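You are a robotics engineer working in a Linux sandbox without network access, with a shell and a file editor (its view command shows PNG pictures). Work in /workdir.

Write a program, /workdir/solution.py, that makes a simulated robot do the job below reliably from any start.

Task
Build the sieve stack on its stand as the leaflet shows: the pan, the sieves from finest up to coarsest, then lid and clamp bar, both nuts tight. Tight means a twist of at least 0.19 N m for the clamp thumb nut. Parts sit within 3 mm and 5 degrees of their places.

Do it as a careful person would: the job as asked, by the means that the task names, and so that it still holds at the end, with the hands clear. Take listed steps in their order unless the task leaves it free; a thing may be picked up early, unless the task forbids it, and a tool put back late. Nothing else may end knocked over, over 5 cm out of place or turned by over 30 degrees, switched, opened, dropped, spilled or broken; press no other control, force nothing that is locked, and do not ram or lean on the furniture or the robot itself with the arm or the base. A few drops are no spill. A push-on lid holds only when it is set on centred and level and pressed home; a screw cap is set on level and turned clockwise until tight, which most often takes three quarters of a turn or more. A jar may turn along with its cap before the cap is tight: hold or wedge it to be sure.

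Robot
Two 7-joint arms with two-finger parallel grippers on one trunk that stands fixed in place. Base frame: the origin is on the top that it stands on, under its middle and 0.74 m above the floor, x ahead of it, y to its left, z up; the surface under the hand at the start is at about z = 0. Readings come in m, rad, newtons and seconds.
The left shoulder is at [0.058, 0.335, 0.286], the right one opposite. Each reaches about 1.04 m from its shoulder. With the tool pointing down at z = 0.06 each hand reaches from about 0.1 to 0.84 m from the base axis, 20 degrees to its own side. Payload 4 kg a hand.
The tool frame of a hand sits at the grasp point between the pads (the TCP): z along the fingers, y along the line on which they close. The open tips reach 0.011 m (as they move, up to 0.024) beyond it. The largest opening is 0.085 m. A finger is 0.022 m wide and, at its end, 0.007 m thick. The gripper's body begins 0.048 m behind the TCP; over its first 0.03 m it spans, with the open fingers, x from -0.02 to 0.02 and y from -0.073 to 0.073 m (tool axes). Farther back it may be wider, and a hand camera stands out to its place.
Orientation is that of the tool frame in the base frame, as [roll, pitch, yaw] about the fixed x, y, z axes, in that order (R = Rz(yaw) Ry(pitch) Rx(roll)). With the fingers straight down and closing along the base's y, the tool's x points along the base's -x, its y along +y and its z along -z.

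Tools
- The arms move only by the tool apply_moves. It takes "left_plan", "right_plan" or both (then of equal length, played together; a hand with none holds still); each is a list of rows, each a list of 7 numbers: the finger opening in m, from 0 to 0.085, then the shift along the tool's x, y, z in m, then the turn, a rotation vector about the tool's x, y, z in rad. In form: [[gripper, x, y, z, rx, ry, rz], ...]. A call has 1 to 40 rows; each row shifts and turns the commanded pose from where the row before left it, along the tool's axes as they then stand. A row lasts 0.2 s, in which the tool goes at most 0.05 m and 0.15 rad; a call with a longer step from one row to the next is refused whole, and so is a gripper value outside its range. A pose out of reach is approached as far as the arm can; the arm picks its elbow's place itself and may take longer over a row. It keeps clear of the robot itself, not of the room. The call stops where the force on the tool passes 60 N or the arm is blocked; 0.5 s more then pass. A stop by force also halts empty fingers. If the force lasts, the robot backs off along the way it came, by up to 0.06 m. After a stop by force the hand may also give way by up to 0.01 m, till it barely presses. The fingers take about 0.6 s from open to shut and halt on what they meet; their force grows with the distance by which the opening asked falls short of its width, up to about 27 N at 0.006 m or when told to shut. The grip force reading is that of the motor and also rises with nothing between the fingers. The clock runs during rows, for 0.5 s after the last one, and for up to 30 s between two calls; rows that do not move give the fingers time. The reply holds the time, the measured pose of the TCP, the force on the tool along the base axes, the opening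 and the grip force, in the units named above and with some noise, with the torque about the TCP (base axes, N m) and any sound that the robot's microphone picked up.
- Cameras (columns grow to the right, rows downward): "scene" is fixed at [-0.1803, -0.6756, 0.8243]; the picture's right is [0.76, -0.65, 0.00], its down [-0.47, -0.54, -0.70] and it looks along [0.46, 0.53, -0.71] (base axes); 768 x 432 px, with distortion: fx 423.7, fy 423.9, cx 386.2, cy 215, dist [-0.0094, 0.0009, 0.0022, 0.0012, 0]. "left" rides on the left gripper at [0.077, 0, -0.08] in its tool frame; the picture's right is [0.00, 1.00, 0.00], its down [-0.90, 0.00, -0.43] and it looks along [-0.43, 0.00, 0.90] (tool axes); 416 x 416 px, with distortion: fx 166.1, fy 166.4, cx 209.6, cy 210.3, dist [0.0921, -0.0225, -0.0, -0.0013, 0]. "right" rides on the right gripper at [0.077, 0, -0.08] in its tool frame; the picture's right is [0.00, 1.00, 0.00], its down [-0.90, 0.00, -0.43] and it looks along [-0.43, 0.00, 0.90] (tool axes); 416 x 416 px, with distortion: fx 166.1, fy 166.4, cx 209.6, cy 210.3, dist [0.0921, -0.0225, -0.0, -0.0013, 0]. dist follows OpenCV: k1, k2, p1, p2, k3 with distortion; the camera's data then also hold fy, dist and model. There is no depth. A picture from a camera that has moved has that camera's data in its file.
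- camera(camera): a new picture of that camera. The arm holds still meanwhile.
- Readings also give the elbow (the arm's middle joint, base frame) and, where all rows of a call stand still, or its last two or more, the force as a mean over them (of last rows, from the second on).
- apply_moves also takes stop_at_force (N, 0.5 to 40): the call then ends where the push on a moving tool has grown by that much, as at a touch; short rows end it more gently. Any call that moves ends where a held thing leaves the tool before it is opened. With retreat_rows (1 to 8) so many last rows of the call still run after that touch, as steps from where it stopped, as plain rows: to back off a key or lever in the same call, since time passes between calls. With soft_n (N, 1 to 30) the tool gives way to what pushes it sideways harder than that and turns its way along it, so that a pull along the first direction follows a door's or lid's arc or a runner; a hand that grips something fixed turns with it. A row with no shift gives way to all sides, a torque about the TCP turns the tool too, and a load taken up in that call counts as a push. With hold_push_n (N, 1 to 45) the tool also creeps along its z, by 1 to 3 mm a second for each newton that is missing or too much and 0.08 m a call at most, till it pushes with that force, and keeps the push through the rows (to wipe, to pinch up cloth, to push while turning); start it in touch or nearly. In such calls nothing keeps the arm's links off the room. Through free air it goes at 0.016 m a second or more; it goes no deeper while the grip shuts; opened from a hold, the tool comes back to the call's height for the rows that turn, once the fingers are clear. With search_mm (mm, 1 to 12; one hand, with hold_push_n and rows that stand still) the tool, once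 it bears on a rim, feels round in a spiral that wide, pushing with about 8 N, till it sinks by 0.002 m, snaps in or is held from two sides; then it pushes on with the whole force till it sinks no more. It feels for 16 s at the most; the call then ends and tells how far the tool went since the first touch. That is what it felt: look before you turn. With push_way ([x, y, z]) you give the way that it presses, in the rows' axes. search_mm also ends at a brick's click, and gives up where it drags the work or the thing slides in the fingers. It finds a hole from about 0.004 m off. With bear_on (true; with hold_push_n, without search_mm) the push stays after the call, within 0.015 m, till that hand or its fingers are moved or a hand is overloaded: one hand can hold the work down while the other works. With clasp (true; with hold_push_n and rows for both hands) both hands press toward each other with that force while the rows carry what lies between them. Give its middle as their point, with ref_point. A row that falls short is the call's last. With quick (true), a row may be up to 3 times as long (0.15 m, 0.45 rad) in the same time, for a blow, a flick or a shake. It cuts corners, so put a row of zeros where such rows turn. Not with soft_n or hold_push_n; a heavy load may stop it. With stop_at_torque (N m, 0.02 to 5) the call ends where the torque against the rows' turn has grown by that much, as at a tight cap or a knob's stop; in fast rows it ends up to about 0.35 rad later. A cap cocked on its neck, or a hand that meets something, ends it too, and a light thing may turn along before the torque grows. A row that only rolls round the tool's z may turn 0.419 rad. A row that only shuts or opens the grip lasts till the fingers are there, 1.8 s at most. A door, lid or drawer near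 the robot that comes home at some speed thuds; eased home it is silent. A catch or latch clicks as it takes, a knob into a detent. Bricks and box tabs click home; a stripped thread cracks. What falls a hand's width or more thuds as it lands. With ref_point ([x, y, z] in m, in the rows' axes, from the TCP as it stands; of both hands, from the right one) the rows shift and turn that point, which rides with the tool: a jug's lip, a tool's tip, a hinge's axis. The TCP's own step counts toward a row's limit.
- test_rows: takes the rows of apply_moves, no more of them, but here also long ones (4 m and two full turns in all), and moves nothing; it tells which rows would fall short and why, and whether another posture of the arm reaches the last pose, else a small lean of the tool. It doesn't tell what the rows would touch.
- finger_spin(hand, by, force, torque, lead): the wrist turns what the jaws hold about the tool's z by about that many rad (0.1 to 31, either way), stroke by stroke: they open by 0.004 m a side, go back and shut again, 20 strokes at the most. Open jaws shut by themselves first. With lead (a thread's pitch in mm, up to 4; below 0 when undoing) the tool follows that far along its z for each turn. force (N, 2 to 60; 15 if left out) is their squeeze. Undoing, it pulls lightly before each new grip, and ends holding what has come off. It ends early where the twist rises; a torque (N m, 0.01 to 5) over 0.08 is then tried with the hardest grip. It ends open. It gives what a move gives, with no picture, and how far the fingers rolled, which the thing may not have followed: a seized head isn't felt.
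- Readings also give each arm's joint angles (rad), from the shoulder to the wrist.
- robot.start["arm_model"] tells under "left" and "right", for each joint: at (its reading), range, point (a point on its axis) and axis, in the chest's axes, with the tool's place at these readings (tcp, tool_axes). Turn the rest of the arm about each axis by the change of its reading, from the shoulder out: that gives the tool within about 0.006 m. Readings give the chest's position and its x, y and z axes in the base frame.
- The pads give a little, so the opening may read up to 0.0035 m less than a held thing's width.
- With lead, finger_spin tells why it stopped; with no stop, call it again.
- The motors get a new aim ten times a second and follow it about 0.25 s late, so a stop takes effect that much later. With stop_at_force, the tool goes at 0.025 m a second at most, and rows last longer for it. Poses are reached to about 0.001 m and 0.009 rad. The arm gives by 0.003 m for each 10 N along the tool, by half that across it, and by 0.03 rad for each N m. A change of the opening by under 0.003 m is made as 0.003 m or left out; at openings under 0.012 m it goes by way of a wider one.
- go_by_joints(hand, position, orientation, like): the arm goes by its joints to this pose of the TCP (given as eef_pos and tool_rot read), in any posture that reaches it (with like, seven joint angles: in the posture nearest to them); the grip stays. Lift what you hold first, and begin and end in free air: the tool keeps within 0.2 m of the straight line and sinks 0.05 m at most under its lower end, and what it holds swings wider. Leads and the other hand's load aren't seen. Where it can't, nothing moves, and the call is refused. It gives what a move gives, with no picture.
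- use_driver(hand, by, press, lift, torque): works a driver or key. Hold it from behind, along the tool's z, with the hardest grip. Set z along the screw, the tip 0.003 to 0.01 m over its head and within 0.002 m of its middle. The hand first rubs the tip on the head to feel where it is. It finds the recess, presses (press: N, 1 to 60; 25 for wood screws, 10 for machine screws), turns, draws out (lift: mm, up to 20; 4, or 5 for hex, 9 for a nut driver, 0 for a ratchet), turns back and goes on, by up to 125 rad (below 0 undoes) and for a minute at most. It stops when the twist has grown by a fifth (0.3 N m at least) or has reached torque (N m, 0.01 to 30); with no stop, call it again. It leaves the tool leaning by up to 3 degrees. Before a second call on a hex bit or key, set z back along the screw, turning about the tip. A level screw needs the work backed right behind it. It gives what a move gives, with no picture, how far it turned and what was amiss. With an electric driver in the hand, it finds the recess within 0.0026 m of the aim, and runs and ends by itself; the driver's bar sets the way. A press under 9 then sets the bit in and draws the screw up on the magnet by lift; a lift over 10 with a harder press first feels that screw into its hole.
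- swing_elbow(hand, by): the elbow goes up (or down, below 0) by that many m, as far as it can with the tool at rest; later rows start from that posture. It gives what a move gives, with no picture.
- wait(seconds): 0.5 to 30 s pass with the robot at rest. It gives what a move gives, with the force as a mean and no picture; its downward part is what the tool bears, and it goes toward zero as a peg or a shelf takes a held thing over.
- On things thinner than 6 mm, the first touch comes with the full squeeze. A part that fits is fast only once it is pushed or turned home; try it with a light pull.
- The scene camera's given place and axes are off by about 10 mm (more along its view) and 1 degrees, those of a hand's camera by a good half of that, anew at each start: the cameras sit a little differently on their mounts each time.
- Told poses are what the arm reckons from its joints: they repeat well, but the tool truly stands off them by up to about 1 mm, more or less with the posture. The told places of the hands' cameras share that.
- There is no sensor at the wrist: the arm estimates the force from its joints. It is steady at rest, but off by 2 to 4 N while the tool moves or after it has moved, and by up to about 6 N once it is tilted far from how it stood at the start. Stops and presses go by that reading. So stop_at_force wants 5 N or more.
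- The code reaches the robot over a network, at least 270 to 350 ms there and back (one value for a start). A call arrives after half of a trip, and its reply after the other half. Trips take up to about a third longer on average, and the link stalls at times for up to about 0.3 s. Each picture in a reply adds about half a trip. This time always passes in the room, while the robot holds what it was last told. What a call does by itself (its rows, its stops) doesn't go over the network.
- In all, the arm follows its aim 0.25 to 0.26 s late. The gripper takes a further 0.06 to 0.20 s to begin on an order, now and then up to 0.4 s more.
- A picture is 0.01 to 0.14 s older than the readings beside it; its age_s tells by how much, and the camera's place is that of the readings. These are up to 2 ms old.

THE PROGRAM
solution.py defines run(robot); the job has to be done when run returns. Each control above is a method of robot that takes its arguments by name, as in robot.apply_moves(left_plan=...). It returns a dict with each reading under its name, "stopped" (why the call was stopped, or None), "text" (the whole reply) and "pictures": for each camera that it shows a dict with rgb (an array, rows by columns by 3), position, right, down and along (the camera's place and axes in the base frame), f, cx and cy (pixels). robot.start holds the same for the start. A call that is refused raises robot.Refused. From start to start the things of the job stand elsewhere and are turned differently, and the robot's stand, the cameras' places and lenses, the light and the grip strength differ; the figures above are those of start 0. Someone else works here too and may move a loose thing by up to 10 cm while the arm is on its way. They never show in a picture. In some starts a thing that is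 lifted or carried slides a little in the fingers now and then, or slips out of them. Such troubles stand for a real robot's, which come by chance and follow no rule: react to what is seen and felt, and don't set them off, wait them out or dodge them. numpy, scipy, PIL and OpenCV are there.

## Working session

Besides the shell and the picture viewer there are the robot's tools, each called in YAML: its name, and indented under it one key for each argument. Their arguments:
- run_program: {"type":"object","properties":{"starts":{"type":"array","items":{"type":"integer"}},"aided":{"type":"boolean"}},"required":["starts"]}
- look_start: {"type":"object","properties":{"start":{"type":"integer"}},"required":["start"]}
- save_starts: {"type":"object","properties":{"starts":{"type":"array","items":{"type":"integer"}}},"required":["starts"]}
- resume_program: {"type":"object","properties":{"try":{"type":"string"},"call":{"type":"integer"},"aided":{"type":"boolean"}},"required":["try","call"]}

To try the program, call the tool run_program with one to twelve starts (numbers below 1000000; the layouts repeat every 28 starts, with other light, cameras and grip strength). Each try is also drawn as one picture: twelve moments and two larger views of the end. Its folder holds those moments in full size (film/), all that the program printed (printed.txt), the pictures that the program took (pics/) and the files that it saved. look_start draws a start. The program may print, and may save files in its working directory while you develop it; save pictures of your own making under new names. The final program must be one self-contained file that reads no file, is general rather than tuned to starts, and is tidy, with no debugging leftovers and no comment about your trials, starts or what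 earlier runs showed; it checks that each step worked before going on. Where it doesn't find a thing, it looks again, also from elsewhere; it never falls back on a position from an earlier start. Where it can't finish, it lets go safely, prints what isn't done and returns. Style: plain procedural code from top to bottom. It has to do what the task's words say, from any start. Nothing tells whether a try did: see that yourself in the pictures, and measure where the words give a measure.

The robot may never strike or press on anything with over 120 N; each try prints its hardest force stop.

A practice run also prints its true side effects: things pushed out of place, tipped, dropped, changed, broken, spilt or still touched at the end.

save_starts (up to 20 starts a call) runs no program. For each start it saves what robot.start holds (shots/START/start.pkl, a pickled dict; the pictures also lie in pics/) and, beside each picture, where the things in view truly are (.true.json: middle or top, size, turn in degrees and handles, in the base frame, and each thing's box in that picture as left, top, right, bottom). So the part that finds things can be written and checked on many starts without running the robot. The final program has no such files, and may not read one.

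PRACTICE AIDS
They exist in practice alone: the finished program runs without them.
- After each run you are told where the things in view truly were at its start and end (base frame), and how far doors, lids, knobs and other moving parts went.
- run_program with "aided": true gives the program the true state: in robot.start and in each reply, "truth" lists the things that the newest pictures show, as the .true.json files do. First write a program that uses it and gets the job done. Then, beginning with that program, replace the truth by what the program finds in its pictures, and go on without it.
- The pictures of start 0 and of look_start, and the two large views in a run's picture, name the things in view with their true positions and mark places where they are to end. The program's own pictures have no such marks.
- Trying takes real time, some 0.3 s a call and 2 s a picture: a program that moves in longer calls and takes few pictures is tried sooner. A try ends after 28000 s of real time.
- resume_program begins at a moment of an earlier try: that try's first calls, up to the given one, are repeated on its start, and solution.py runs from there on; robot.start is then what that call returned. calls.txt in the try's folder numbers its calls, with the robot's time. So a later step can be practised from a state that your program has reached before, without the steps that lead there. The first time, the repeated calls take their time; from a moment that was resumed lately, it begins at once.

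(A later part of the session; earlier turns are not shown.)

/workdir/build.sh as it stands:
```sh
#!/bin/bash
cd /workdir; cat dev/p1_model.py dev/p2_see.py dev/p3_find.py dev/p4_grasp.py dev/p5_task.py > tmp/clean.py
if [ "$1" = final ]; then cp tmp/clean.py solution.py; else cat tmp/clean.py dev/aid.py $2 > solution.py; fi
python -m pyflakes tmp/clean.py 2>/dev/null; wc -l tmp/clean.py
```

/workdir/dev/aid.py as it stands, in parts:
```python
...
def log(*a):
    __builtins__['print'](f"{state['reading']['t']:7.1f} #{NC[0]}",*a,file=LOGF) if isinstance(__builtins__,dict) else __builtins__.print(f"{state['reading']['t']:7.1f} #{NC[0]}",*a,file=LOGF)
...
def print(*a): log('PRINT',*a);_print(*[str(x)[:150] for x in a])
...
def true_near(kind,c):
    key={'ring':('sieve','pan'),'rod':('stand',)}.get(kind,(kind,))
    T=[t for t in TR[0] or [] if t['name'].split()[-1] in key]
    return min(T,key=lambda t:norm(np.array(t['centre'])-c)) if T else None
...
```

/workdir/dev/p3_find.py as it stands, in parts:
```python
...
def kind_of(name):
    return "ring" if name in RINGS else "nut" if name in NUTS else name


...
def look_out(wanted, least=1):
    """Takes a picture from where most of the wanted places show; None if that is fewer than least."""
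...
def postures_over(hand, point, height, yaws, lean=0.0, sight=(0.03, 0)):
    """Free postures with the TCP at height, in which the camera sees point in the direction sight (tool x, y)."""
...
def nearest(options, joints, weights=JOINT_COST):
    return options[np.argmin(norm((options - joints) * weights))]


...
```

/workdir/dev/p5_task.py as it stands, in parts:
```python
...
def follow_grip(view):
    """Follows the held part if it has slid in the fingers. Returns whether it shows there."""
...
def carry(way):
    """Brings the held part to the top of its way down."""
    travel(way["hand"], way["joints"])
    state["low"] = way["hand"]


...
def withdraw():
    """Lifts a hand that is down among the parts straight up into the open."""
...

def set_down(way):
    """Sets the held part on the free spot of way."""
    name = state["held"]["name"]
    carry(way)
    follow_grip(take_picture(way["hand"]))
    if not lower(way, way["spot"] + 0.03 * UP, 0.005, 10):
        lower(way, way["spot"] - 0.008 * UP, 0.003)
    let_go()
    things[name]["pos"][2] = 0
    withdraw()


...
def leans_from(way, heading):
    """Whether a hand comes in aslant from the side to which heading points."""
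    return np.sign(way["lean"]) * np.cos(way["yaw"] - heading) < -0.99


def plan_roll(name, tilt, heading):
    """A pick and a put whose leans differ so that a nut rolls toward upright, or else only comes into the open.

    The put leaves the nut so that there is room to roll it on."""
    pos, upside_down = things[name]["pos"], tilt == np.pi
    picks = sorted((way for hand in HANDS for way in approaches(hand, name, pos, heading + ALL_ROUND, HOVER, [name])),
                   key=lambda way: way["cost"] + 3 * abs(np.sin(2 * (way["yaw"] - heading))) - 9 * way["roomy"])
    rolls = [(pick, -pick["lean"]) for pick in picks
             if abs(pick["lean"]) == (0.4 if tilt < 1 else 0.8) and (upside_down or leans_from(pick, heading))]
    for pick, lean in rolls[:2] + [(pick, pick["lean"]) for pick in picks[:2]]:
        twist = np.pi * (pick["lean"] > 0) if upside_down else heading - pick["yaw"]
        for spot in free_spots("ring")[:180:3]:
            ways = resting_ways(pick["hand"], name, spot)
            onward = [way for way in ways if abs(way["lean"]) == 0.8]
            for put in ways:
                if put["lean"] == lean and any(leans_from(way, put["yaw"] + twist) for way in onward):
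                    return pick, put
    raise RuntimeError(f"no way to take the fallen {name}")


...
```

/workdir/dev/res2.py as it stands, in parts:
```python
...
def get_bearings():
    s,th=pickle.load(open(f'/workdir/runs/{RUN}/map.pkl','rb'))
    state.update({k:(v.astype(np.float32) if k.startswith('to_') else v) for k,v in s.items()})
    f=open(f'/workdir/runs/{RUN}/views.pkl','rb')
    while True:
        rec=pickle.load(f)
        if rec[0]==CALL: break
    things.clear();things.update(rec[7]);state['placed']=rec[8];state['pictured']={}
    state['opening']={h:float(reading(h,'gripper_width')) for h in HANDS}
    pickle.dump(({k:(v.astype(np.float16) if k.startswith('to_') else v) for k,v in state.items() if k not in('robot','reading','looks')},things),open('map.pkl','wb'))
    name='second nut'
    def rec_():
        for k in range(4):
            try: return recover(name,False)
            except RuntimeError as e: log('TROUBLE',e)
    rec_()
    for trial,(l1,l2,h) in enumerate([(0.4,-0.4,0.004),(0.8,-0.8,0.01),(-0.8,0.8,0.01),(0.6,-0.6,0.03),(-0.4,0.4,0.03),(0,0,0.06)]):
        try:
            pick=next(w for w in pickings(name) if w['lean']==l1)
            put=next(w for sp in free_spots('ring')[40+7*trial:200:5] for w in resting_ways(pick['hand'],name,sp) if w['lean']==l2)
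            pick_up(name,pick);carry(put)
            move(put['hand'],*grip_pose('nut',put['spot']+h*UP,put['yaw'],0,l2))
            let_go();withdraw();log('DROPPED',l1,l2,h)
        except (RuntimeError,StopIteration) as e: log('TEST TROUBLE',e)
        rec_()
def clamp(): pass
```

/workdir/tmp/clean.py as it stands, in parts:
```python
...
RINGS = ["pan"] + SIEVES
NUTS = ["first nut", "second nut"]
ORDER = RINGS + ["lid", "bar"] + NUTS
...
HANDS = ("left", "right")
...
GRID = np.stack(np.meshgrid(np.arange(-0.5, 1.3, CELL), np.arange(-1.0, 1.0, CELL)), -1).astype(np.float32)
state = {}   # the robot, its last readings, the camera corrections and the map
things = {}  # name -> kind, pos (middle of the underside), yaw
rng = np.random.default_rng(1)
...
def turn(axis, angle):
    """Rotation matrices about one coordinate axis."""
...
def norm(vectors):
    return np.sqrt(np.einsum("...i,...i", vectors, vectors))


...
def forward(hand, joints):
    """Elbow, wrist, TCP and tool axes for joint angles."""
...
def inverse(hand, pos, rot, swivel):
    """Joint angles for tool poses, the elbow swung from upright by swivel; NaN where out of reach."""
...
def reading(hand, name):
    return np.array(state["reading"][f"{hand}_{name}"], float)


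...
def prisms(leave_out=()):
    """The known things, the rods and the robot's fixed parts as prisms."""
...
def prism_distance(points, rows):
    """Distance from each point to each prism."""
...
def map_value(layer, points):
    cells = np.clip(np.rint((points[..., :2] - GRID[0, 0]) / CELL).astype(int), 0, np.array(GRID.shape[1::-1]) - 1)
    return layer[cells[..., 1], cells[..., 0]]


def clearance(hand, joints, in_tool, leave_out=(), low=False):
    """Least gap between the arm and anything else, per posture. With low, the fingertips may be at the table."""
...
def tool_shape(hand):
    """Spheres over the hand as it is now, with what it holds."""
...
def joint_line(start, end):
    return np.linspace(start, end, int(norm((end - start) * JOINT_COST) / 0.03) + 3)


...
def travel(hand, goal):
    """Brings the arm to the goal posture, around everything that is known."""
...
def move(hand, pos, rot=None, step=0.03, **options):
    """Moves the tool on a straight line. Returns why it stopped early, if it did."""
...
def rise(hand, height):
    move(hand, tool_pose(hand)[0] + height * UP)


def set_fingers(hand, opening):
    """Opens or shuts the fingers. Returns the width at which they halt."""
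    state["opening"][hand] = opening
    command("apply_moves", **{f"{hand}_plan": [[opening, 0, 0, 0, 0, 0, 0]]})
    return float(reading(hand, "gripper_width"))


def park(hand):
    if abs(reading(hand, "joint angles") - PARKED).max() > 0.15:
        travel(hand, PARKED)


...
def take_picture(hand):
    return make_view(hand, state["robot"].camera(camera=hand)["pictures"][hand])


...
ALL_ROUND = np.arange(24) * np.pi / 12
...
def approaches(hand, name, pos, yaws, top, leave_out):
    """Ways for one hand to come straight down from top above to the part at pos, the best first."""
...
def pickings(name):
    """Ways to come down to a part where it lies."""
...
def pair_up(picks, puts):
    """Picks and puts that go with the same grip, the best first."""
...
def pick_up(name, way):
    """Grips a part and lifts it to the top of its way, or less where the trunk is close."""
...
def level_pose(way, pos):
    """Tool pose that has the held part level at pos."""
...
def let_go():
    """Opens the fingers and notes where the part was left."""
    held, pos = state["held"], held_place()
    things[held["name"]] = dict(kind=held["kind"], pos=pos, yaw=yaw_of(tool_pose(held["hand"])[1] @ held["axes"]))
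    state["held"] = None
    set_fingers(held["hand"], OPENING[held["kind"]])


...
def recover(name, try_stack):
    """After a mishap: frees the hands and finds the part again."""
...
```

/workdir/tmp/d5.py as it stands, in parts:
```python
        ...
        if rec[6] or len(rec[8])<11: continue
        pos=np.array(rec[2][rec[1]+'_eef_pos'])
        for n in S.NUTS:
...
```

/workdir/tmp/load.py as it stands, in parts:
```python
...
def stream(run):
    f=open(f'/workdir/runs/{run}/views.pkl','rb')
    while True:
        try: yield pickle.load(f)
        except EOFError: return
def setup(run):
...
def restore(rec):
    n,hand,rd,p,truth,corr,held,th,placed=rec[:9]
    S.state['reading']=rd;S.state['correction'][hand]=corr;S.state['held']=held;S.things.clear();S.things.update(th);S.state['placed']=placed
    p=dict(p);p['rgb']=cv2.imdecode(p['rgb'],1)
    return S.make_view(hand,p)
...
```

```bash
cd /workdir; grep -v "grip m\|  touch\|set_upright RAISED\|lower \|   fit \|line_up\|pick_up second" runs/022_start31/log.txt | sed 's/np.float64//g;s/array//g;s/np.True_/T/g;s/second nut//;s/, (\[0.[34][0-9]*, 0.07, 0.23\], 0)//' | sed -E 's/([0-9]\.[0-9]{3})[0-9]+/\1/g' | cut -c1-170 | head -90
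```

```text
 1095.7 #6 find_again  [0.22   0.397 0.    ] cpu 0.2
 1137.2 #24 how_it_lies  (3.141, (0.462)) true [] cpu 0.5
 1137.2 #24 plan_roll [('left', (0.46), (-0.8), None, T), ('left', (4.19), (0.8), ([0.22, 0.12, 0.  ]), T)] cpu 0.8
 1197.8 #52 how_it_lies  (1.570, (4.065)) true [([0.214, 0.125, 0.013], 90)] cpu 0.5
 1197.8 #52 plan_roll [('left', (5.64), (-0.2), None, T), ('left', (5.5), (-0.2), ([ 0.22, -0.  ,  0.  ]), T)] cpu 0.2
 1217.7 #62 SLID  [-2.2 -1.1 -4.2] [ 0.117 -0.032 -0.023] m 0.30 0.55 err [-0.1  1.   0.7] tilt 90
 1248.1 #77 how_it_lies  (1.570, (3.925)) true [([0.218, 0.0, 0.013], 90)] cpu 0.5
 1248.1 #77 plan_roll [('left', (3.93), (-0.8), None, T), ('left', (3.67), (0.8), ([0.38, 0.2 , 0.  ]), T)] cpu 0.5
 1322.6 #111 how_it_lies  (0.0, (0.349)) true [([0.379, 0.199, 0.008], 0)] cpu 0.6
 1322.6 #111 set_upright  cpu 4.3
 1352.6 #127 DROPPED 0.4 -0.4 0.004
 1360.0 #131 find_again  [0.532 0.2    0.    ] cpu 0.2
 1383.4 #143 how_it_lies  (0.0, (0.627)) true [([0.532, 0.199, 0.008], 0)] cpu 0.7
 1383.4 #143 set_upright  cpu 0.7
 1427.3 #161 DROPPED 0.8 -0.8 0.01
 1438.1 #166 find_again  [0.332 0.25   0.    ] cpu 0.2
 1471.3 #182 how_it_lies  (1.570, (0.248)) true [([0.332, 0.248, 0.013], 90)] cpu 0.6
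 1471.3 #182 plan_roll [('right', (1.82), (0.0), None, T), ('right', (0.52), (0.0), ([ 0.22, -0.  ,  0.  ]), T)] cpu 0.3
 1522.1 #207 how_it_lies  (1.570, (5.258)) true [([0.219, -0.001, 0.013], 90)] cpu 0.6
 1522.1 #207 plan_roll [('right', (5.26), (-0.8), None, T), ('right', (2.36), (0.8), ([ 0.3, -0.2,  0. ]), T)] cpu 0.3
 1606.7 #242 how_it_lies  (0.0, (0.169)) true [([0.299, -0.2, 0.008], 0)] cpu 0.6
 1606.7 #242 set_upright  cpu 2.7
 1630.0 #254     go_by_joints STOP stopped (right hand): the held thing left the tool; the commanded pose is now the measured one []
 1630.0 #254 TEST TROUBLE the  slipped out of the fingers
 1646.7 #262 find_again  [ 0.41   -0.182  0.    ] cpu 0.2
 1685.8 #280 how_it_lies  (3.141, (-0.103)) true [([0.412, -0.181, 0.008], 180)] cpu 0.6
 1685.8 #280 plan_roll [('left', (3.82), (-0.8), None, T), ('left', (3.67), (0.8), ([0.38, 0.2 , 0.  ]), T)] cpu 0.7
 1754.0 #313 how_it_lies  (1.570, (3.572)) true [([0.378, 0.208, 0.013], 90)] cpu 0.6
 1754.0 #313 plan_roll [('left', (6.71), (0.0), None, T), ('left', (4.19), (0.0), ([ 0.22, -0.  ,  0.  ]), T)] cpu 0.3
 1819.1 #342 how_it_lies  (1.570, (0.992)) true [([0.219, -0.001, 0.013], 90)] cpu 0.5
 1819.1 #342 plan_roll [('left', (0.99), (-0.8), None, T), ('left', (3.67), (0.8), ([0.38, 0.2 , 0.  ]), T)] cpu 0.5
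 1903.5 #377 how_it_lies  (0.0, (0.086)) true [([0.38, 0.2, 0.008], 0)] cpu 0.7
 1903.5 #377 set_upright  cpu 4.6
 1933.1 #393 DROPPED 0.6 -0.6 0.03
 1945.1 #398 find_again  [0.237 0.237 0.    ] cpu 0.2
 1976.2 #413 how_it_lies  (0.0, (0.277)) true [([0.237, 0.238, 0.008], 0)] cpu 0.6
 1976.2 #413 set_upright  cpu 0.6
 1998.2 #426     go_by_joints STOP stopped (right hand): the held thing left the tool; the commanded pose is now the measured one []
 1998.2 #426 TEST TROUBLE the  slipped out of the fingers
 2022.5 #440 find_again  [0.792 0.107 0.    ] cpu 0.8
 2063.7 #459 how_it_lies  (0.87, (1.886)) true [([0.792, 0.105, 0.013], 90)] cpu 0.4
 2063.7 #459 plan_roll [('left', (3.2), (-0.6), None, np.False_), ('left', (5.24), (-0.6), ([ 0.22, -0.  ,  0.  ]), T)] cpu 0.1
 2135.3 #491 how_it_lies  (1.570, (3.593)) true [([0.212, 0.013, 0.013], 90)] cpu 0.6
 2135.3 #491 plan_roll [('left', (5.16), (0.0), None, T), ('left', (0.0), (0.0), ([ 0.22, -0.08,  0.  ]), T)] cpu 0.3
 2157.5 #501 SLID  [-0.5 -0.9 12.1] [ 0.127  0.136 -0.   ] m 0.33 0.61 err [  0.1   0.3 -16.6] tilt 90
 2190.6 #516 how_it_lies RAISED the  isn't where it was seen
 2190.6 #516 TROUBLE the  isn't where it was seen
 2203.4 #521 find_again  [ 0.19   -0.082  0.    ] cpu 0.2
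 2237.7 #539 how_it_lies  (1.570, (4.743)) true [([0.187, -0.083, 0.013], 90)] cpu 0.6
 2237.7 #539 plan_roll [('right', (7.88), (0.0), None, T), ('right', (1.83), (0.0), ([0.22, 0.04, 0.  ]), T)] cpu 0.3
 2285.2 #564 how_it_lies  (1.570, (5.074)) true [([0.228, 0.042, 0.013], 90)] cpu 0.5
 2285.2 #564 plan_roll [('right', (5.07), (-0.8), None, T), ('right', (2.09), (0.8), ([ 0.22, -0.12,  0.  ]), T)] cpu 0.3
 2355.1 #596 how_it_lies  (0.0, (0.421)) true [([0.219, -0.119, 0.008], 0)] cpu 0.5
 2355.1 #596 set_upright  cpu 2.6
 2383.1 #611 DROPPED 0 0 0.06
 2401.1 #617 find_again  [0.1  0.12 0.  ] cpu 0.2
 2447.0 #637 how_it_lies  (0.0, (0.144)) true [([0.1, 0.12, 0.008], 0)] cpu 0.5
 2447.0 #637 set_upright  cpu 0.5
 2483.0 #663 install DONE  cpu 1.1
 2483.0 #663 PRINT The stack is built and both nuts are tight.
```

```bash
cd /workdir; python - <<'E'
p='dev/p5_task.py';s=open(p).read()
s=s.replace('''def set_down(way):
    """Sets the held part on the free spot of way."""
    name = state["held"]["name"]
    carry(way)
    follow_grip(take_picture(way["hand"]))
''','''def set_down(way, upright=True):
    """Sets the held part on the free spot of way."""
    name = state["held"]["name"]
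    carry(way)
    if upright:
        follow_grip(take_picture(way["hand"]))
''')
s=s.replace('''        withdraw()
        set_down(put)
''','''        withdraw()
        set_down(put, upright=False)
''')
s=s.replace('''                if put["lean"] == lean and any(leans_from(way, put["yaw"] + twist) for way in onward):
                    return pick, put
''','''                if put["lean"] == lean and all(any(leans_from(way, put["yaw"] + twist + off) for way in onward)
                                               for off in (-0.26, 0, 0.26)):
                    return pick, put
''')
open(p,'w').write(s)
E
for a in 014_start1:417 016_start22:262 016_start9:514 018_start30:361 018_start31:241 018_start31:112; do r=${a%:*}; c=${a#*:}; echo "== $a"; grep -v "grip m\|  touch" runs/$r/log.txt | grep -B1 -A7 "#$c .*left the tool" | cut -c1-190; done
```

```text
== 014_start1:417
  718.5 #416 pick_up lid right hold 0 lean 0.0 w 0.0215 off [-0.0005 -0.0004  0.0369] q [ 2.28  0.39  0.    2.16  0.    0.6  -0.71] cpu 2.4
  722.3 #417     go_by_joints STOP stopped (right hand): the held thing left the tool; the commanded pose is now the measured one []
  722.3 #417 install RAISED the lid slipped out of the fingers
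  722.3 #417 PRINT the lid slipped out of the fingers; trying again
  745.2 #428 find_again lid [-0.1133 -0.1814  0.    ] cpu 1.4
  757.4 #431    fit find_rod rod d [ 0. -0.  0.] r [0. 0. 0.] m 0.85 seen 1.00 err [-0.1 -0.4  0. ] tilt 0
  762.0 #434    fit find_rod rod d [0.5 0.2 0. ] r [0. 0. 0.] m 0.86 seen 1.00 err [-0.8 -0.1  0. ] tilt 0
  762.0 #434 measure_rods {'kind': 'stand', 'pos': array([0.3356, 0.1138, 0.    ]), 'yaw': np.float64(1.549596392611581)} cpu 0.2
  775.6 #440    fit track lid d [-0.3  0.1  0. ] r [0. 0. 0.] m 0.94 seen 1.00 err [-0.6  0.8  0. ] tilt 0
== 016_start22:262
  534.7 #261 pick_up orange left hold 1 lean 0.0 w 0.0039 off [ 0.0006 -0.0515  0.0358] q [ 0.71  1.19 -0.    0.47  0.    1.48  1.39] cpu 0.3
  535.7 #262     go_by_joints STOP stopped (left hand): the held thing left the tool; the commanded pose is now the measured one []
  535.7 #262 install RAISED the orange slipped out of the fingers
  535.7 #262 PRINT the orange slipped out of the fingers; trying again
  545.2 #267 find_again orange [ 0.6084 -0.1251  0.    ] cpu 0.5
  551.1 #270    fit find_top ring d [-0.3  0.1  0. ] r [0. 0. 0.] m 0.97 seen 1.00 err [ 0.7  0.6 -0.5] tilt 0
  553.5 #272    fit find_rod rod d [0.3 0.  0. ] r [0. 0. 0.] m 0.75 seen 1.00 err [0.9 0.6 0. ] tilt 0
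  556.3 #274    fit find_rod rod d [ 0.5 -0.1  0. ] r [0. 0. 0.] m 0.89 seen 1.00 err [1.2 0.3 0. ] tilt 0
  556.3 #274 measure_stand left [0.4631 0.0424 0.    ] 0.0191 cpu 0.2
== 016_start9:514
  920.4 #513 pick_up bar right hold 2 lean -0.4 w 0.036 off [-0.038   0.      0.0457] q [ 1.15  0.78 -0.    1.5   0.18  1.23  0.35] cpu 0.3
  922.3 #514     go_by_joints STOP stopped (right hand): the held thing left the tool; the commanded pose is now the measured one []
  922.3 #514 hand_over RAISED the bar slipped out of the fingers
  922.3 #514 install RAISED the bar slipped out of the fingers
  922.3 #514 PRINT the bar slipped out of the fingers; trying again
  928.4 #519 find_again bar [ 0.2902 -0.0025  0.    ] cpu 0.5
  939.8 #525    fit track bar d [-0.3 -0.7  0. ] r [0. 0. 0.] m 0.99 seen 1.00 err [-0.1  0.8 -0. ] tilt 0
  943.0 #527    fit track bar d [ 0.2 -0.   0. ] r [ 0.     0.    -0.001] m 0.98 seen 0.96 err [ 0.1  0.8 -0. ] tilt 0
  948.6 #531    fit take_hold bar d [-0.2 -1.   0. ] r [0. 0. 0.] m 0.79 seen 0.63 err [ 0.5 -0.4 -0. ] tilt 0
== 018_start30:361
  646.7 #359 pick_up green right hold 0 lean -0.2 w 0.004 off [0.0034 0.0522 0.0372] q [-0.25  0.28 -0.    2.38 -0.09  0.67 -0.2 ] cpu 0.3
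  650.8 #361     go_by_joints STOP stopped (right hand): the held thing left the tool; the commanded pose is now the measured one ['heard: thud']
  650.8 #361 install RAISED the green slipped out of the fingers
  650.8 #361 PRINT the green slipped out of the fingers; trying again
  656.9 #366 find_again green [ 0.3349 -0.3574  0.    ] cpu 0.6
  662.5 #369    fit find_top ring d [0.3 0.3 0. ] r [0. 0. 0.] m 0.71 seen 1.00 err [ 0.2  0.8 -0.5] tilt 0
  664.7 #371    fit find_rod rod d [0.1 0.1 0. ] r [0. 0. 0.] m 0.92 seen 1.00 err [-0.9  0.4  0. ] tilt 0
  667.5 #373    fit find_rod rod d [0.1 0.1 0. ] r [0. 0. 0.] m 0.95 seen 1.00 err [0.  0.4 0. ] tilt 0
  667.5 #373 measure_stand right [ 0.4056 -0.0036  0.    ] 1.6632 cpu 0.2
== 018_start31:241
  492.1 #240 pick_up blue right hold 1 lean 0.6 w 0.0052 off [-0.0133 -0.0516  0.0348] q [ 1.32  1.09 -0.    0.86 -0.25  0.62  0.41] cpu 0.3
  493.9 #241     go_by_joints STOP stopped (right hand): the held thing left the tool; the commanded pose is now the measured one []
  493.9 #241 install RAISED the blue slipped out of the fingers
  493.9 #241 PRINT the blue slipped out of the fingers; trying again
  499.8 #245 find_again blue [0.3088 0.3994 0.    ] cpu 0.5
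  503.2 #247    fit find_top ring d [0.2 0.  0. ] r [0. 0. 0.] m 0.93 seen 1.00 err [ 0.4  1.  -0.5] tilt 0
  506.1 #249    fit find_rod rod d [-0.5 -0.1  0. ] r [0. 0. 0.] m 0.97 seen 1.00 err [-0.1 -0.1  0. ] tilt 0
  509.1 #251    fit find_rod rod d [-0. -0.  0.] r [0. 0. 0.] m 0.97 seen 1.00 err [ 0.5 -0.1  0. ] tilt 0
  509.1 #251 measure_stand right [ 0.3962 -0.0181  0.    ] 1.5220 cpu 0.2
== 018_start31:112
  276.0 #110 SLID pan [-0.3  0.   0.8] [-0.    -0.009  0.   ] m 0.65 0.87 err [ 1.  -0.7 -0.1] tilt 1
  279.0 #112     apply_moves STOP stopped in row 2 (right hand): the held thing left the tool; the commanded pose is now the measured one ['heard: thud']
  279.0 #112 lower RAISED the pan slipped out of the fingers
  279.0 #112 install RAISED the pan slipped out of the fingers
  279.0 #112 PRINT the pan slipped out of the fingers; trying again
  293.5 #118    fit lies_on_stack ring d [ 0.5  0.1 -0.8] r [-0.003  0.061 -0.013] m 0.86 seen 0.81 err [ 2.3  1.1 -1.3] tilt 0
  296.6 #119 lies_on_stack pan True cpu 0.3
  299.2 #122    fit track ring d [ 0.5 -3.1  0. ] r [0. 0. 0.] m 0.81 seen 1.00 err [ 2.  -2.1 -1.3] tilt 0
  309.8 #124    fit track ring d [-1.8  1.6  0. ] r [0. 0. 0.] m 0.84 seen 0.77 err [ 0.1 -0.5 -1.3] tilt 0
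```

```bash
cd /workdir; grep -h "get_bearings" runs/018_start30/log.txt runs/017_start27/log.txt runs/018_start36/log.txt| cut -c1-700; cat > dev/res3.py <<'E'

# ---- resume helper: drop parts on each other and take pictures
RUN='018_start30'
DROPS=[('pan','red',.075,.07),('purple','white',.04,.06),('yellow','green',.09,.10),('blue','lid',.07,.08),('orange','stand',.10,.08),('bar','black',.05,.08)]
def restore_map():
    s,th=pickle.load(open(f'/workdir/runs/{RUN}/map.pkl','rb'))
    state.update({k:(v.astype(np.float32) if k.startswith('to_') else v) for k,v in s.items()})
    things.clear();things.update(th);state['pictured']={}
    state['opening']={h:float(reading(h,'gripper_width')) for h in HANDS}
    pickle.dump(({k:(v.astype(np.float16) if k.startswith('to_') else v) for k,v in state.items() if k not in('robot','reading','looks')},things),open('map.pkl','wb'))
def drop_on(name,target,off,h):
    for k in range(3):
        try:
            picks=[w for w in pickings(name) if w['lean']==0] or pickings(name)
            for a in rng.permutation(12)*np.pi/6:
                spot=things[target]['pos']+turn(2,a)@[off,0,h]
                if prism_distance(spot*[1,1,0],prisms([name,target])).min()<.05 or map_value(state['to_table'],spot)>-.12: continue
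                pairs=pair_up(picks,[w for hand in HANDS for w in approaches(hand,name,spot,ALL_ROUND,.03,[name]) if w['roomy']])
                if pairs: break
            else: log('NO DROP',name);return None
            pick,put=pairs[0];pick_up(name,pick);carry(put);move(put['hand'],*level_pose(put,spot))
            let_go();things[name]['pos'][2]=.035;rise(put['hand'],.08);state['low']=None;log('DROPPED',name,target,spot);return spot
        except RuntimeError as e:
            log('TROUBLE',e)
            try: recover(name,False)
            except RuntimeError as e: log('TROUBLE',e)
def get_bearings():
    restore_map()
    for name,target,off,h in DROPS:
        spot=drop_on(name,target,off,h)
        if spot is None: continue
        try:
            for hand in HANDS: park(hand)
            state['looks'][:]=0
            for reach in (.13,.2):
                near=(norm(GRID-spot[:2].astype(np.float32))<reach)&(state['to_table']<0)
                look_out(near&(state['looks']<2)) or look_out(near)
            t=true_near(kind_of(name),spot*[1,1,0]+[0,0,.06]);log('LIES',name,t)
            c=np.array(t['centre']);things[name]['pos']=np.r_[c[:2],.035]
            for hand in HANDS: park(hand)
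            hand,options=max(((hand,postures_over(hand,c,.13,ALL_ROUND,0,(-.3,0))) for hand in HANDS),key=lambda o:len(o[1]))
            set_fingers(hand,.024)
            for wrist in (-1.6,1.6):
                travel(hand,nearest(options,[0,0,0,0,0,0,wrist],[0,0,1,0,1,0,1]));take_picture(hand);log('CLOSE',name,true_near(kind_of(name),c))
        except (RuntimeError,ValueError) as e: log('TROUBLE',e)
def stack_up(): pass
def clamp(): pass
E
./build.sh dev dev/res3.py; sed -n 95,112p runs/018_start30/calls.txt
```

```text
  223.1 #90 get_bearings pan [ 0.452 -0.507] e0; purple [0.196 0.169] e2; yellow [ 0.41  -0.343] e1; blue [0.233 0.33 ] e2; orange [ 0.208 -0.241] e2; black [0.53  0.369] e1; green [ 0.232 -0.406] e1; white [0.401 0.219] e1; red [ 0.432 -0.195] e1; lid [0.241 0.486] e1; bar [ 0.26  -0.029] e1; first nut [0.142 0.009] e1; second nut [ 0.193 -0.008] e2; stand [ 0.406 -0.004] e0 cpu 26.2
  150.0 #67 get_bearings pan [ 0.837 -0.152] e2; purple [ 0.172 -0.098] e2; yellow [0.69  0.103] e2; blue [ 0.047 -0.135] e2; orange [ 0.532 -0.16 ] e2; black [0.118 0.18 ] e2; green [ 0.673 -0.154] e2; white [0.149 0.033] e1; red [0.545 0.023] e1; lid [-0.141  0.035] e1; bar [ 0.354 -0.044] e1; first nut [ 0.283 -0.144] e1; second nut [ 0.394 -0.155] e1; stand [0.353 0.07 ] e1 cpu 17.9
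  219.9 #85 get_bearings pan [ 0.418 -0.476] e2; purple [0.228 0.165] e1; yellow [ 0.408 -0.332] e1; blue [0.283 0.332] e1; orange [ 0.218 -0.194] e3; black [0.451 0.369] e0; green [ 0.252 -0.39 ] e1; white [0.405 0.192] e0; red [ 0.389 -0.197] e1; lid [0.272 0.484] e0; bar [ 0.191 -0.04 ] e1; first nut [0.196 0.046] e1; second nut [ 0.12  -0.156] e1; stand [ 0.416 -0.021] e1 cpu 24.7
1724 tmp/clean.py
95 248.5 s go_by_joints
96 248.8 s camera
97 251.1 s go_by_joints
98 251.4 s camera
99 252.9 s apply_moves
100 255.2 s go_by_joints
101 257.6 s go_by_joints
102 259.4 s go_by_joints
103 259.8 s camera
104 262.6 s apply_moves
105 263.0 s camera
106 264.2 s apply_moves
107 266.2 s apply_moves
108 267.7 s apply_moves
109 268.0 s camera
110 269.7 s apply_moves
111 271.6 s go_by_joints
112 273.7 s go_by_joints
```

```bash
cd /workdir; sed -n 86,92p runs/018_start30/calls.txt
```

```text
86 216.7 s go_by_joints
87 218.9 s go_by_joints
88 221.0 s go_by_joints
89 223.1 s go_by_joints
90 223.4 s camera
91 239.6 s go_by_joints
92 244.9 s go_by_joints
```

resume_program:
  try: "018_start30"
  call: 89
  aided: true

```text
start 30: the program ran to its end; ended at 642 s after 197 calls; force stops 0; side effects: none; picture: runs/023_start30/film.png
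truly, at the start (base frame, m): sieve stand middle [0.406, -0.004, 0.117], turned -85.0 degrees; receiver pan middle [0.452, -0.507, 0.014], turned 173.0 degrees; small test sieve middle [0.196, 0.171, 0.014], turned -96.0 degrees; small test sieve middle [0.41, -0.342, 0.014], turned -109.0 degrees; small test sieve middle [0.234, 0.332, 0.014], turned -108.0 degrees; small test sieve middle [0.209, -0.242, 0.014], turned -167.0 degrees; small test sieve middle [0.53, 0.37, 0.014], turned -31.0 degrees; small test sieve middle [0.233, -0.405, 0.014], turned 141.0 degrees; small test sieve middle [0.4, 0.219, 0.014], turned -90.0 degrees; small test sieve middle [0.433, -0.194, 0.014], turned -84.0 degrees; sieve lid middle [0.241, 0.487, 0.016], turned 115.0 degrees; clamp bar middle [0.26, -0.028, 0.006], turned -87.0 degrees; clamp thumb nut middle [0.193, -0.006, 0.008], turned 57.0 degrees; clamp thumb nut middle [0.141, 0.01, 0.008], turned -175.0 degrees; leaflet middle [0.628, -0.203, 0.133], turned -90.0 degrees
truly, at the end (base frame, m): sieve stand middle [0.446, 0.062, 0.117], turned -47.0 degrees; receiver pan middle [0.372, -0.238, 0.032], turned -56.0 degrees; small test sieve middle [0.485, 0.27, 0.023], turned 10.0 degrees; small test sieve middle [0.298, -0.317, 0.014], turned -41.0 degrees; small test sieve middle [0.175, 0.454, 0.02], turned -116.0 degrees; small test sieve middle [0.488, -0.062, 0.024], turned -80.0 degrees; small test sieve middle [0.53, 0.372, 0.014], turned -31.0 degrees; small test sieve middle [0.231, -0.407, 0.014], turned 141.0 degrees; small test sieve middle [0.39, 0.228, 0.014], turned -98.0 degrees; small test sieve middle [0.434, -0.194, 0.014], turned -84.0 degrees; sieve lid middle [0.244, 0.489, 0.016], turned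 119.0 degrees; clamp bar middle [0.55, 0.312, 0.031], turned -10.0 degrees; clamp thumb nut middle [0.193, -0.006, 0.008], turned 57.0 degrees; clamp thumb nut middle [0.141, 0.01, 0.008], turned -175.0 degrees
The stack is built and both nuts are tight.
```

```bash
cd /workdir; grep "DROP\|LIES\|TROUBLE\|STOP" runs/023_start30/log.txt | cut -c1-260; cd tmp; python - <<'E'
from load import *
run='023_start30';setup(run);ims=[]
for rec in stream(run):
    z=rec[2][rec[1]+'_eef_pos'][2]
    if abs(z-.13)<.004 and not rec[6]:
        v=restore(rec);im=v['rgb'][:300,...,::-1].astype(np.uint8).copy();cv2.putText(im,str(rec[0]),(5,20),0,.6,(0,0,255),2);ims.append(im)
while len(ims)%4: ims.append(ims[0]*0)
cv2.imwrite('o.png',np.vstack([np.hstack(ims[i:i+4]) for i in range(0,len(ims),4)]))
E
```

```text
  251.9 #16 DROPPED pan red [ 0.3671 -0.2327  0.07  ]
  266.8 #22 LIES pan {'name': 'receiver pan', 'centre': [0.372, -0.238, 0.032], 'size': [0.108, 0.108, 0.027], 'yaw': -56.0, 'tilt': 24, 'foot_top_z': [-0.005, 0.069]}
  322.9 #50 DROPPED purple white [0.4358 0.2393 0.06  ]
  334.9 #57 LIES purple {'name': 'small test sieve', 'centre': [0.4, 0.219, 0.014], 'size': [0.108, 0.108, 0.027], 'yaw': -90.0, 'tilt': 0, 'foot_top_z': [0.0, 0.027]}
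  394.8 #84 DROPPED yellow green [ 0.2775 -0.3281  0.1   ]
  411.9 #91 LIES yellow {'name': 'small test sieve', 'centre': [0.298, -0.317, 0.014], 'size': [0.108, 0.108, 0.027], 'yaw': -41.0, 'tilt': 0, 'foot_top_z': [0.0, 0.027]}
  474.2 #120 DROPPED blue lid [0.1712 0.4864 0.08  ]
  488.6 #127 LIES blue {'name': 'small test sieve', 'centre': [0.175, 0.454, 0.02], 'size': [0.108, 0.108, 0.027], 'yaw': -116.0, 'tilt': 8, 'foot_top_z': [-0.004, 0.043]}
  497.6 #130 TROUBLE attempt to get argmin of an empty sequence
  528.0 #147 DROPPED orange stand [ 0.4927 -0.0539  0.08  ]
  544.8 #155 LIES orange {'name': 'small test sieve', 'centre': [0.488, -0.062, 0.024], 'size': [0.108, 0.108, 0.027], 'yaw': -80.0, 'tilt': 14, 'foot_top_z': [-0.007, 0.055]}
  555.6 #159 TROUBLE attempt to get argmin of an empty sequence
  590.8 #178 DROPPED bar black [0.5302 0.3195 0.08  ]
  605.1 #185 LIES bar {'name': 'clamp bar', 'centre': [0.55, 0.312, 0.031], 'size': [0.208, 0.036, 0.012], 'yaw': -10.0, 'tilt': 17, 'foot_top_z': [0.0, 0.063]}
```

View /workdir/tmp/o.png

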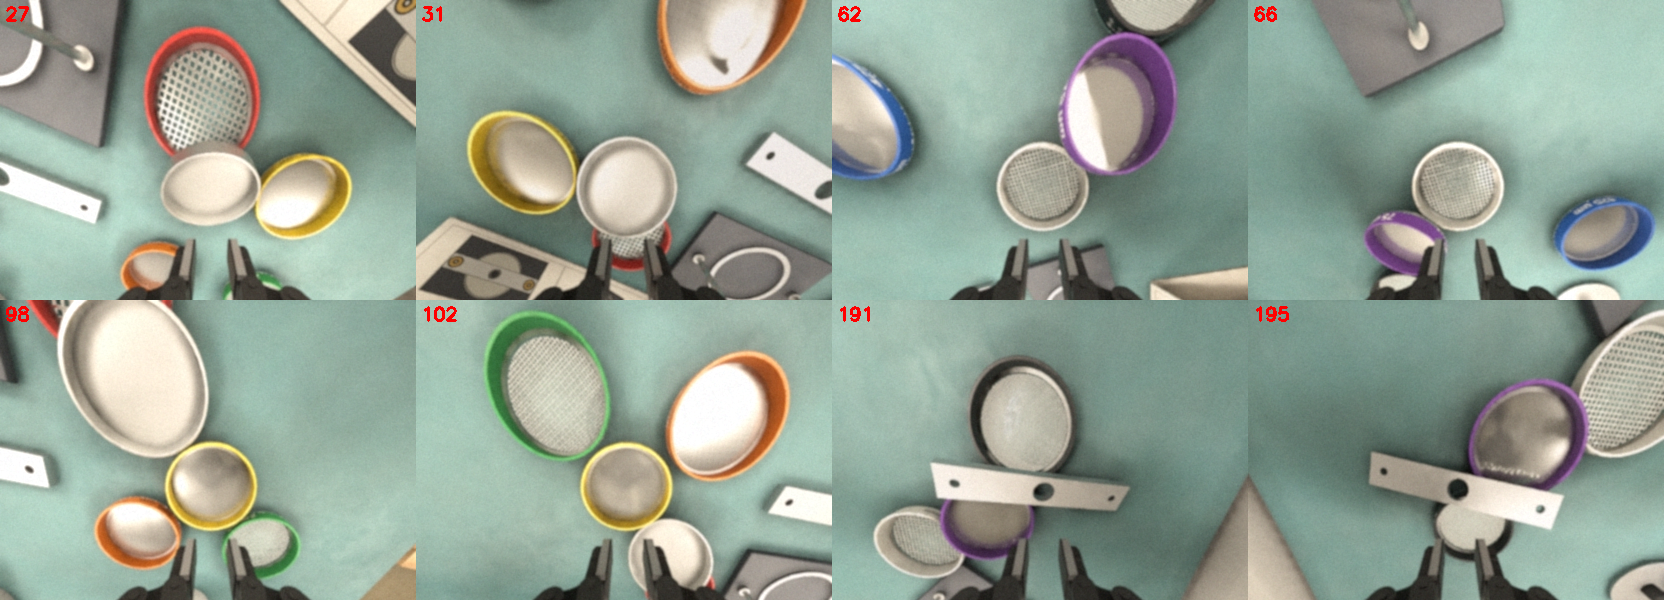

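```bash
cd /workdir/tmp; python - <<'E'
from load import *
run='023_start30';setup(run);last=None
for rec in stream(run):
    T=[(t['centre'],t['yaw']) for t in rec[4] or [] if 'stand' in t['name']]
    if T and T!=last: print(rec[0],rec[2]['t'],rec[1],np.round(rec[2][rec[1]+'_eef_pos'],3),rec[6] and rec[6]['name'],T);last=T
    elif T: prev=rec[0];print('   same',rec[0],end='')
E
sed -n '/#1[3-9][0-9] /p' ../runs/023_start30/log.txt | cut -c1-170 | head -30
```

```text
4 230.3 right [ 0.402 -0.494  0.107] None [([0.406, -0.004, 0.117], -85.0)]
   same 6   same 10   same 20   same 22   same 27   same 31   same 37   same 39   same 43   same 55   same 57   same 62   same 66   same 73   same 75   same 79   same 89   same 91   same 98   same 102   same 109   same 111   same 115   same 125   same 127   same 135   same 137   same 141152 540.0 right [ 0.515 -0.182  0.35 ] None [([0.446, 0.062, 0.117], -47.0)]
   same 155   same 164   same 166   same 170   same 182   same 185   same 191   same 195  497.6 #130 TROUBLE attempt to get argmin of an empty sequence
  506.2 #135    fit track ring d [ 1.9 -1.8  0. ] r [0. 0. 0.] m 0.92 seen 0.90 err [ 0.8 -0.4 -0.5] tilt 0
  510.1 #137    fit track ring d [-0.1 -0.   0. ] r [0. 0. 0.] m 0.92 seen 0.79 err [ 0.7 -0.4 -0.5] tilt 0
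  515.2 #141    fit take_hold ring d [ 0.4 -0.4  0. ] r [0. 0. 0.] m 0.91 seen 0.60 err [ 0.4 -0.4 -0.5] tilt 0
  515.2 #141    grip m 0.91 err [ 0.4 -0.4 -1. ] tilt 0
  517.2 #142 pick_up orange left hold 0 lean 0.0 w 0.004 off [0.0001 0.0515 0.0368] q [ 1.24  0.79 -0.    1.34 -0.    1.01 -0.45] cpu 0.3
  528.0 #147 DROPPED orange stand [ 0.4927 -0.0539  0.08  ]
  544.8 #155 LIES orange {'name': 'small test sieve', 'centre': [0.488, -0.062, 0.024], 'size': [0.108, 0.108, 0.027], 'yaw': -80.0, 'tilt': 14, 'foot_top_z': [-0.007, 0.
  555.6 #159 TROUBLE attempt to get argmin of an empty sequence
  565.4 #164    fit track bar d [0.3 0.9 0. ] r [ 0.     0.    -0.002] m 0.98 seen 1.00 err [ 0.4 -0.2 -0. ] tilt 0
  568.5 #166    fit track bar d [-0.1 -0.4  0. ] r [0. 0. 0.] m 0.96 seen 0.93 err [ 0.3 -0.6 -0. ] tilt 0
  574.2 #170    fit take_hold bar d [-0.   0.6  0. ] r [0. 0. 0.] m 0.97 seen 0.51 err [ 0.4  0.  -0. ] tilt 0
  574.2 #170    grip m 0.97 err [ 0.4  0.  -0. ] tilt 0
  576.3 #171 pick_up bar left hold 2 lean 0.0 w 0.0361 off [-0.047   0.      0.0257] q [ 1.11  0.6  -0.    1.79 -0.    0.75  0.41] cpu 0.3
  590.8 #178 DROPPED bar black [0.5302 0.3195 0.08  ]
  605.1 #185 LIES bar {'name': 'clamp bar', 'centre': [0.55, 0.312, 0.031], 'size': [0.208, 0.036, 0.012], 'yaw': -10.0, 'tilt': 17, 'foot_top_z': [0.0, 0.063]}
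  622.1 #191 CLOSE bar {'name': 'clamp bar', 'centre': [0.55, 0.312, 0.031], 'size': [0.208, 0.036, 0.012], 'yaw': -10.0, 'tilt': 17, 'foot_top_z': [0.0, 0.063]}
  634.9 #195 CLOSE bar {'name': 'clamp bar', 'centre': [0.55, 0.312, 0.031], 'size': [0.208, 0.036, 0.012], 'yaw': -10.0, 'tilt': 17, 'foot_top_z': [0.0, 0.063]}
  634.9 #195 PRINT The stack is built and both nuts are tight.
```

```bash
cd /workdir; sed -n 229,243p runs/023_start30/calls.txt; cp solution.py tmp/sol_keep.py; cat > solution.py <<'E'
def run(robot):
    r=robot.start
    print({k:r[k] for k in r if k.startswith('left') or k in('t','stopped')})
    for h in('left','right','scene'):
        print([(t['centre'],t['yaw']) for t in robot.camera(camera=h).get('truth') or [] if 'stand' in t['name']])
E
```

```text
229 515.2 s apply_moves
230 515.5 s camera
231 517.2 s apply_moves
232 519.8 s go_by_joints
233 523.7 s go_by_joints
234 525.0 s apply_moves
235 526.6 s apply_moves
236 528.0 s apply_moves
237 529.3 s go_by_joints
238 532.5 s go_by_joints
239 535.8 s go_by_joints
240 540.0 s go_by_joints
241 540.3 s camera
242 542.6 s go_by_joints
243 544.8 s go_by_joints
```

resume_program:
  try: "023_start30"
  call: 234
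  aided: true

```text
start 30: the program ran to its end; ended at 524 s after 3 calls; force stops 0; side effects: ss sieve3 is still touched; picture: runs/024_start30/film.png
truly, at the start (base frame, m): sieve stand middle [0.406, -0.004, 0.117], turned -85.0 degrees; receiver pan middle [0.452, -0.507, 0.014], turned 173.0 degrees; small test sieve middle [0.196, 0.171, 0.014], turned -96.0 degrees; small test sieve middle [0.41, -0.342, 0.014], turned -109.0 degrees; small test sieve middle [0.234, 0.332, 0.014], turned -108.0 degrees; small test sieve middle [0.209, -0.242, 0.014], turned -167.0 degrees; small test sieve middle [0.53, 0.37, 0.014], turned -31.0 degrees; small test sieve middle [0.233, -0.405, 0.014], turned 141.0 degrees; small test sieve middle [0.4, 0.219, 0.014], turned -90.0 degrees; small test sieve middle [0.433, -0.194, 0.014], turned -84.0 degrees; sieve lid middle [0.241, 0.487, 0.016], turned 115.0 degrees; clamp bar middle [0.26, -0.028, 0.006], turned -87.0 degrees; clamp thumb nut middle [0.193, -0.006, 0.008], turned 57.0 degrees; clamp thumb nut middle [0.141, 0.01, 0.008], turned -175.0 degrees; leaflet middle [0.628, -0.203, 0.133], turned -90.0 degrees
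truly, at the end (base frame, m): sieve stand middle [0.455, 0.048, 0.117], turned -45.0 degrees; receiver pan middle [0.373, -0.237, 0.032], turned -55.0 degrees; small test sieve middle [0.484, 0.274, 0.027], turned 12.0 degrees; small test sieve middle [0.298, -0.319, 0.014], turned -34.0 degrees; small test sieve middle [0.162, 0.465, 0.019], turned -105.0 degrees; small test sieve middle [0.481, -0.059, 0.093], turned -80.0 degrees; small test sieve middle [0.531, 0.371, 0.014], turned -31.0 degrees; small test sieve middle [0.232, -0.406, 0.014], turned 141.0 degrees; small test sieve middle [0.4, 0.219, 0.014], turned -90.0 degrees; small test sieve middle [0.434, -0.194, 0.014], turned -84.0 degrees; sieve lid middle [0.242, 0.488, 0.016], turned 116.0 degrees; clamp bar middle [0.26, -0.028, 0.006], turned -87.0 degrees; clamp thumb nut middle [0.193, -0.006, 0.008], turned 57.0 degrees; clamp thumb nut middle [0.141, 0.01, 0.008], turned -175.0 degrees; leaflet middle [0.649, -0.206, 0.133], turned -95.0 degrees
{'stopped': None, 't': 522.9, 'left_eef_pos': [0.4469, -0.0208, 0.1161], 'left_tool_rot': [-3.127, 0.023, 0.775], 'left_ft_force': [-8.4, -7.8, 0.9], 'left_moment': [-0.35, 0.18, -0.7], 'left_gripper_width': 0.0044, 'left_grasp_force': 37.9, 'left_joint angles': [0.717, 0.7, -0.005, 1.489, -0.023, 0.969, -1.484], 'left_elbow': [0.2679, 0.156, 0.6078], "left joints allow a turn about the tool's z of": [5.411, -2.269]}
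[([0.455, 0.048, 0.117], -45.0)]
[([0.455, 0.048, 0.117], -45.0)]
[([0.455, 0.048, 0.117], -45.0)]
```

```bash
cd /workdir; cp tmp/sol_keep.py solution.py; cd tmp; python - <<'E'
from load import *
run='023_start30';setup(run)
for rec in stream(run):
    if rec[0]==141: v=restore(rec);break
print({n:t['pos'] for n,t in S.things.items()})
pos,rot=v['tool'];o=S.things.pop('orange')
S.state['held']=dict(hand='left',kind='ring',name='orange',width=.004,offset=np.array([0,.0515,.0368]),axes=rot.T);S.state['opening']['left']=0
sh=S.tool_shape('left')
a=S.inverse('left',pos+[0,0,.07],rot,0.0)
b=np.array([0.717, 0.7, -0.005, 1.489, -0.023, 0.969, -1.484])
print(a,S.forward('left',b)[2],rec[2]['right_eef_pos'])
line=S.joint_line(a,b);c=S.clearance('left',line,sh);print(c)
print(S.forward('left',line)[2][::3])
E
```

```text
{'orange': array([ 0.2097, -0.2424,  0.    ]), 'black': array([0.5302, 0.3695, 0.    ]), 'green': array([ 0.2325, -0.406 ,  0.    ]), 'white': array([0.4012, 0.2193, 0.    ]), 'red': array([ 0.4321, -0.1952,  0.    ]), 'lid': array([0.2412, 0.4864, 0.    ]), 'bar': array([ 0.2602, -0.0291,  0.    ]), 'first nut': array([0.1416, 0.0092, 0.    ]), 'second nut': array([ 0.1933, -0.0075,  0.    ]), 'stand': array([ 0.4061, -0.0039,  0.    ]), 'pan': array([ 0.372, -0.238,  0.035]), 'purple': array([0.4  , 0.219, 0.035]), 'yellow': array([ 0.298, -0.317,  0.035]), 'blue': array([0.175, 0.454, 0.035])}
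[ 1.2358  0.7986  0.      1.3179 -0.0035  1.0299 -0.4482] [ 0.4481 -0.0195  0.1161] [0.4764, -0.3298, 0.7142]
[ 0.0144  0.0097  0.0069  0.0068  0.0066  0.0067  0.007   0.0074  0.0078  0.0082  0.0085  0.0069  0.0002 -0.0094 -0.0209 -0.03   -0.031  -0.0228 -0.0138 -0.015  -0.0076
  0.0005 -0.006 ]
[[ 0.246  -0.2073  0.1068]
 [ 0.2802 -0.1876  0.1082]
 [ 0.3125 -0.1658  0.1095]
 [ 0.3428 -0.1419  0.1108]
 [ 0.3709 -0.1162  0.1121]
 [ 0.3968 -0.0888  0.1134]
 [ 0.4204 -0.0599  0.1146]
 [ 0.4416 -0.0298  0.1157]]
```

```bash
cd /workdir; cat > solution.py <<'E'
def run(robot):
    r=robot.start
    print({k:r[k] for k in r if k.startswith('left') or k in('t','stopped')})
    print([(t['centre'],t['yaw']) for t in robot.camera(camera='scene').get('truth') or [] if 'stand' in t['name']])
E
```

```text
(no output)
```

resume_program:
  try: "023_start30"
  call: 232
  aided: true

```text
start 30: the program ran to its end; ended at 518 s after 1 calls; force stops 0; side effects: ss sieve3 is still touched; picture: runs/025_start30/film.png
truly, at the start (base frame, m): sieve stand middle [0.406, -0.004, 0.117], turned -85.0 degrees; receiver pan middle [0.452, -0.507, 0.014], turned 173.0 degrees; small test sieve middle [0.196, 0.171, 0.014], turned -96.0 degrees; small test sieve middle [0.41, -0.342, 0.014], turned -109.0 degrees; small test sieve middle [0.234, 0.332, 0.014], turned -108.0 degrees; small test sieve middle [0.209, -0.242, 0.014], turned -167.0 degrees; small test sieve middle [0.53, 0.37, 0.014], turned -31.0 degrees; small test sieve middle [0.233, -0.405, 0.014], turned 141.0 degrees; small test sieve middle [0.4, 0.219, 0.014], turned -90.0 degrees; small test sieve middle [0.433, -0.194, 0.014], turned -84.0 degrees; sieve lid middle [0.241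, 0.487, 0.016], turned 115.0 degrees; clamp bar middle [0.26, -0.028, 0.006], turned -87.0 degrees; clamp thumb nut middle [0.193, -0.006, 0.008], turned 57.0 degrees; clamp thumb nut middle [0.141, 0.01, 0.008], turned -175.0 degrees; leaflet middle [0.628, -0.203, 0.133], turned -90.0 degrees
truly, at the end (base frame, m): sieve stand middle [0.406, -0.004, 0.117], turned -85.0 degrees; receiver pan middle [0.372, -0.238, 0.032], turned -56.0 degrees; small test sieve middle [0.484, 0.274, 0.027], turned 12.0 degrees; small test sieve middle [0.295, -0.316, 0.014], turned -56.0 degrees; small test sieve middle [0.166, 0.457, 0.019], turned -99.0 degrees; small test sieve middle [0.189, -0.178, 0.213], turned -166.0 degrees; small test sieve middle [0.531, 0.371, 0.014], turned -31.0 degrees; small test sieve middle [0.232, -0.406, 0.014], turned 141.0 degrees; small test sieve middle [0.4, 0.219, 0.014], turned -90.0 degrees; small test sieve middle [0.434, -0.194, 0.014], turned -84.0 degrees; sieve lid middle [0.241, 0.487, 0.016], turned 115.0 degrees; clamp bar middle [0.26, -0.028, 0.006], turned -87.0 degrees; clamp thumb nut middle [0.193, -0.006, 0.008], turned 57.0 degrees; clamp thumb nut middle [0.141, 0.01, 0.008], turned -175.0 degrees; leaflet middle [0.628, -0.203, 0.133], turned -90.0 degrees
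{'stopped': None, 't': 517.4, 'left_eef_pos': [0.2252, -0.1422, 0.2366], 'left_tool_rot': [-3.138, 0.003, -0.787], 'left_ft_force': [-0.2, -0.1, -2.1], 'left_moment': [0.06, -0.07, -0.02], 'left_gripper_width': 0.004, 'left_grasp_force': 37.9, 'left_joint angles': [1.21, 0.513, -0.038, 1.403, 0.023, 1.229, -0.463], 'left_elbow': [0.1379, 0.139, 0.6528]}
[([0.406, -0.004, 0.117], -85.0)]
```

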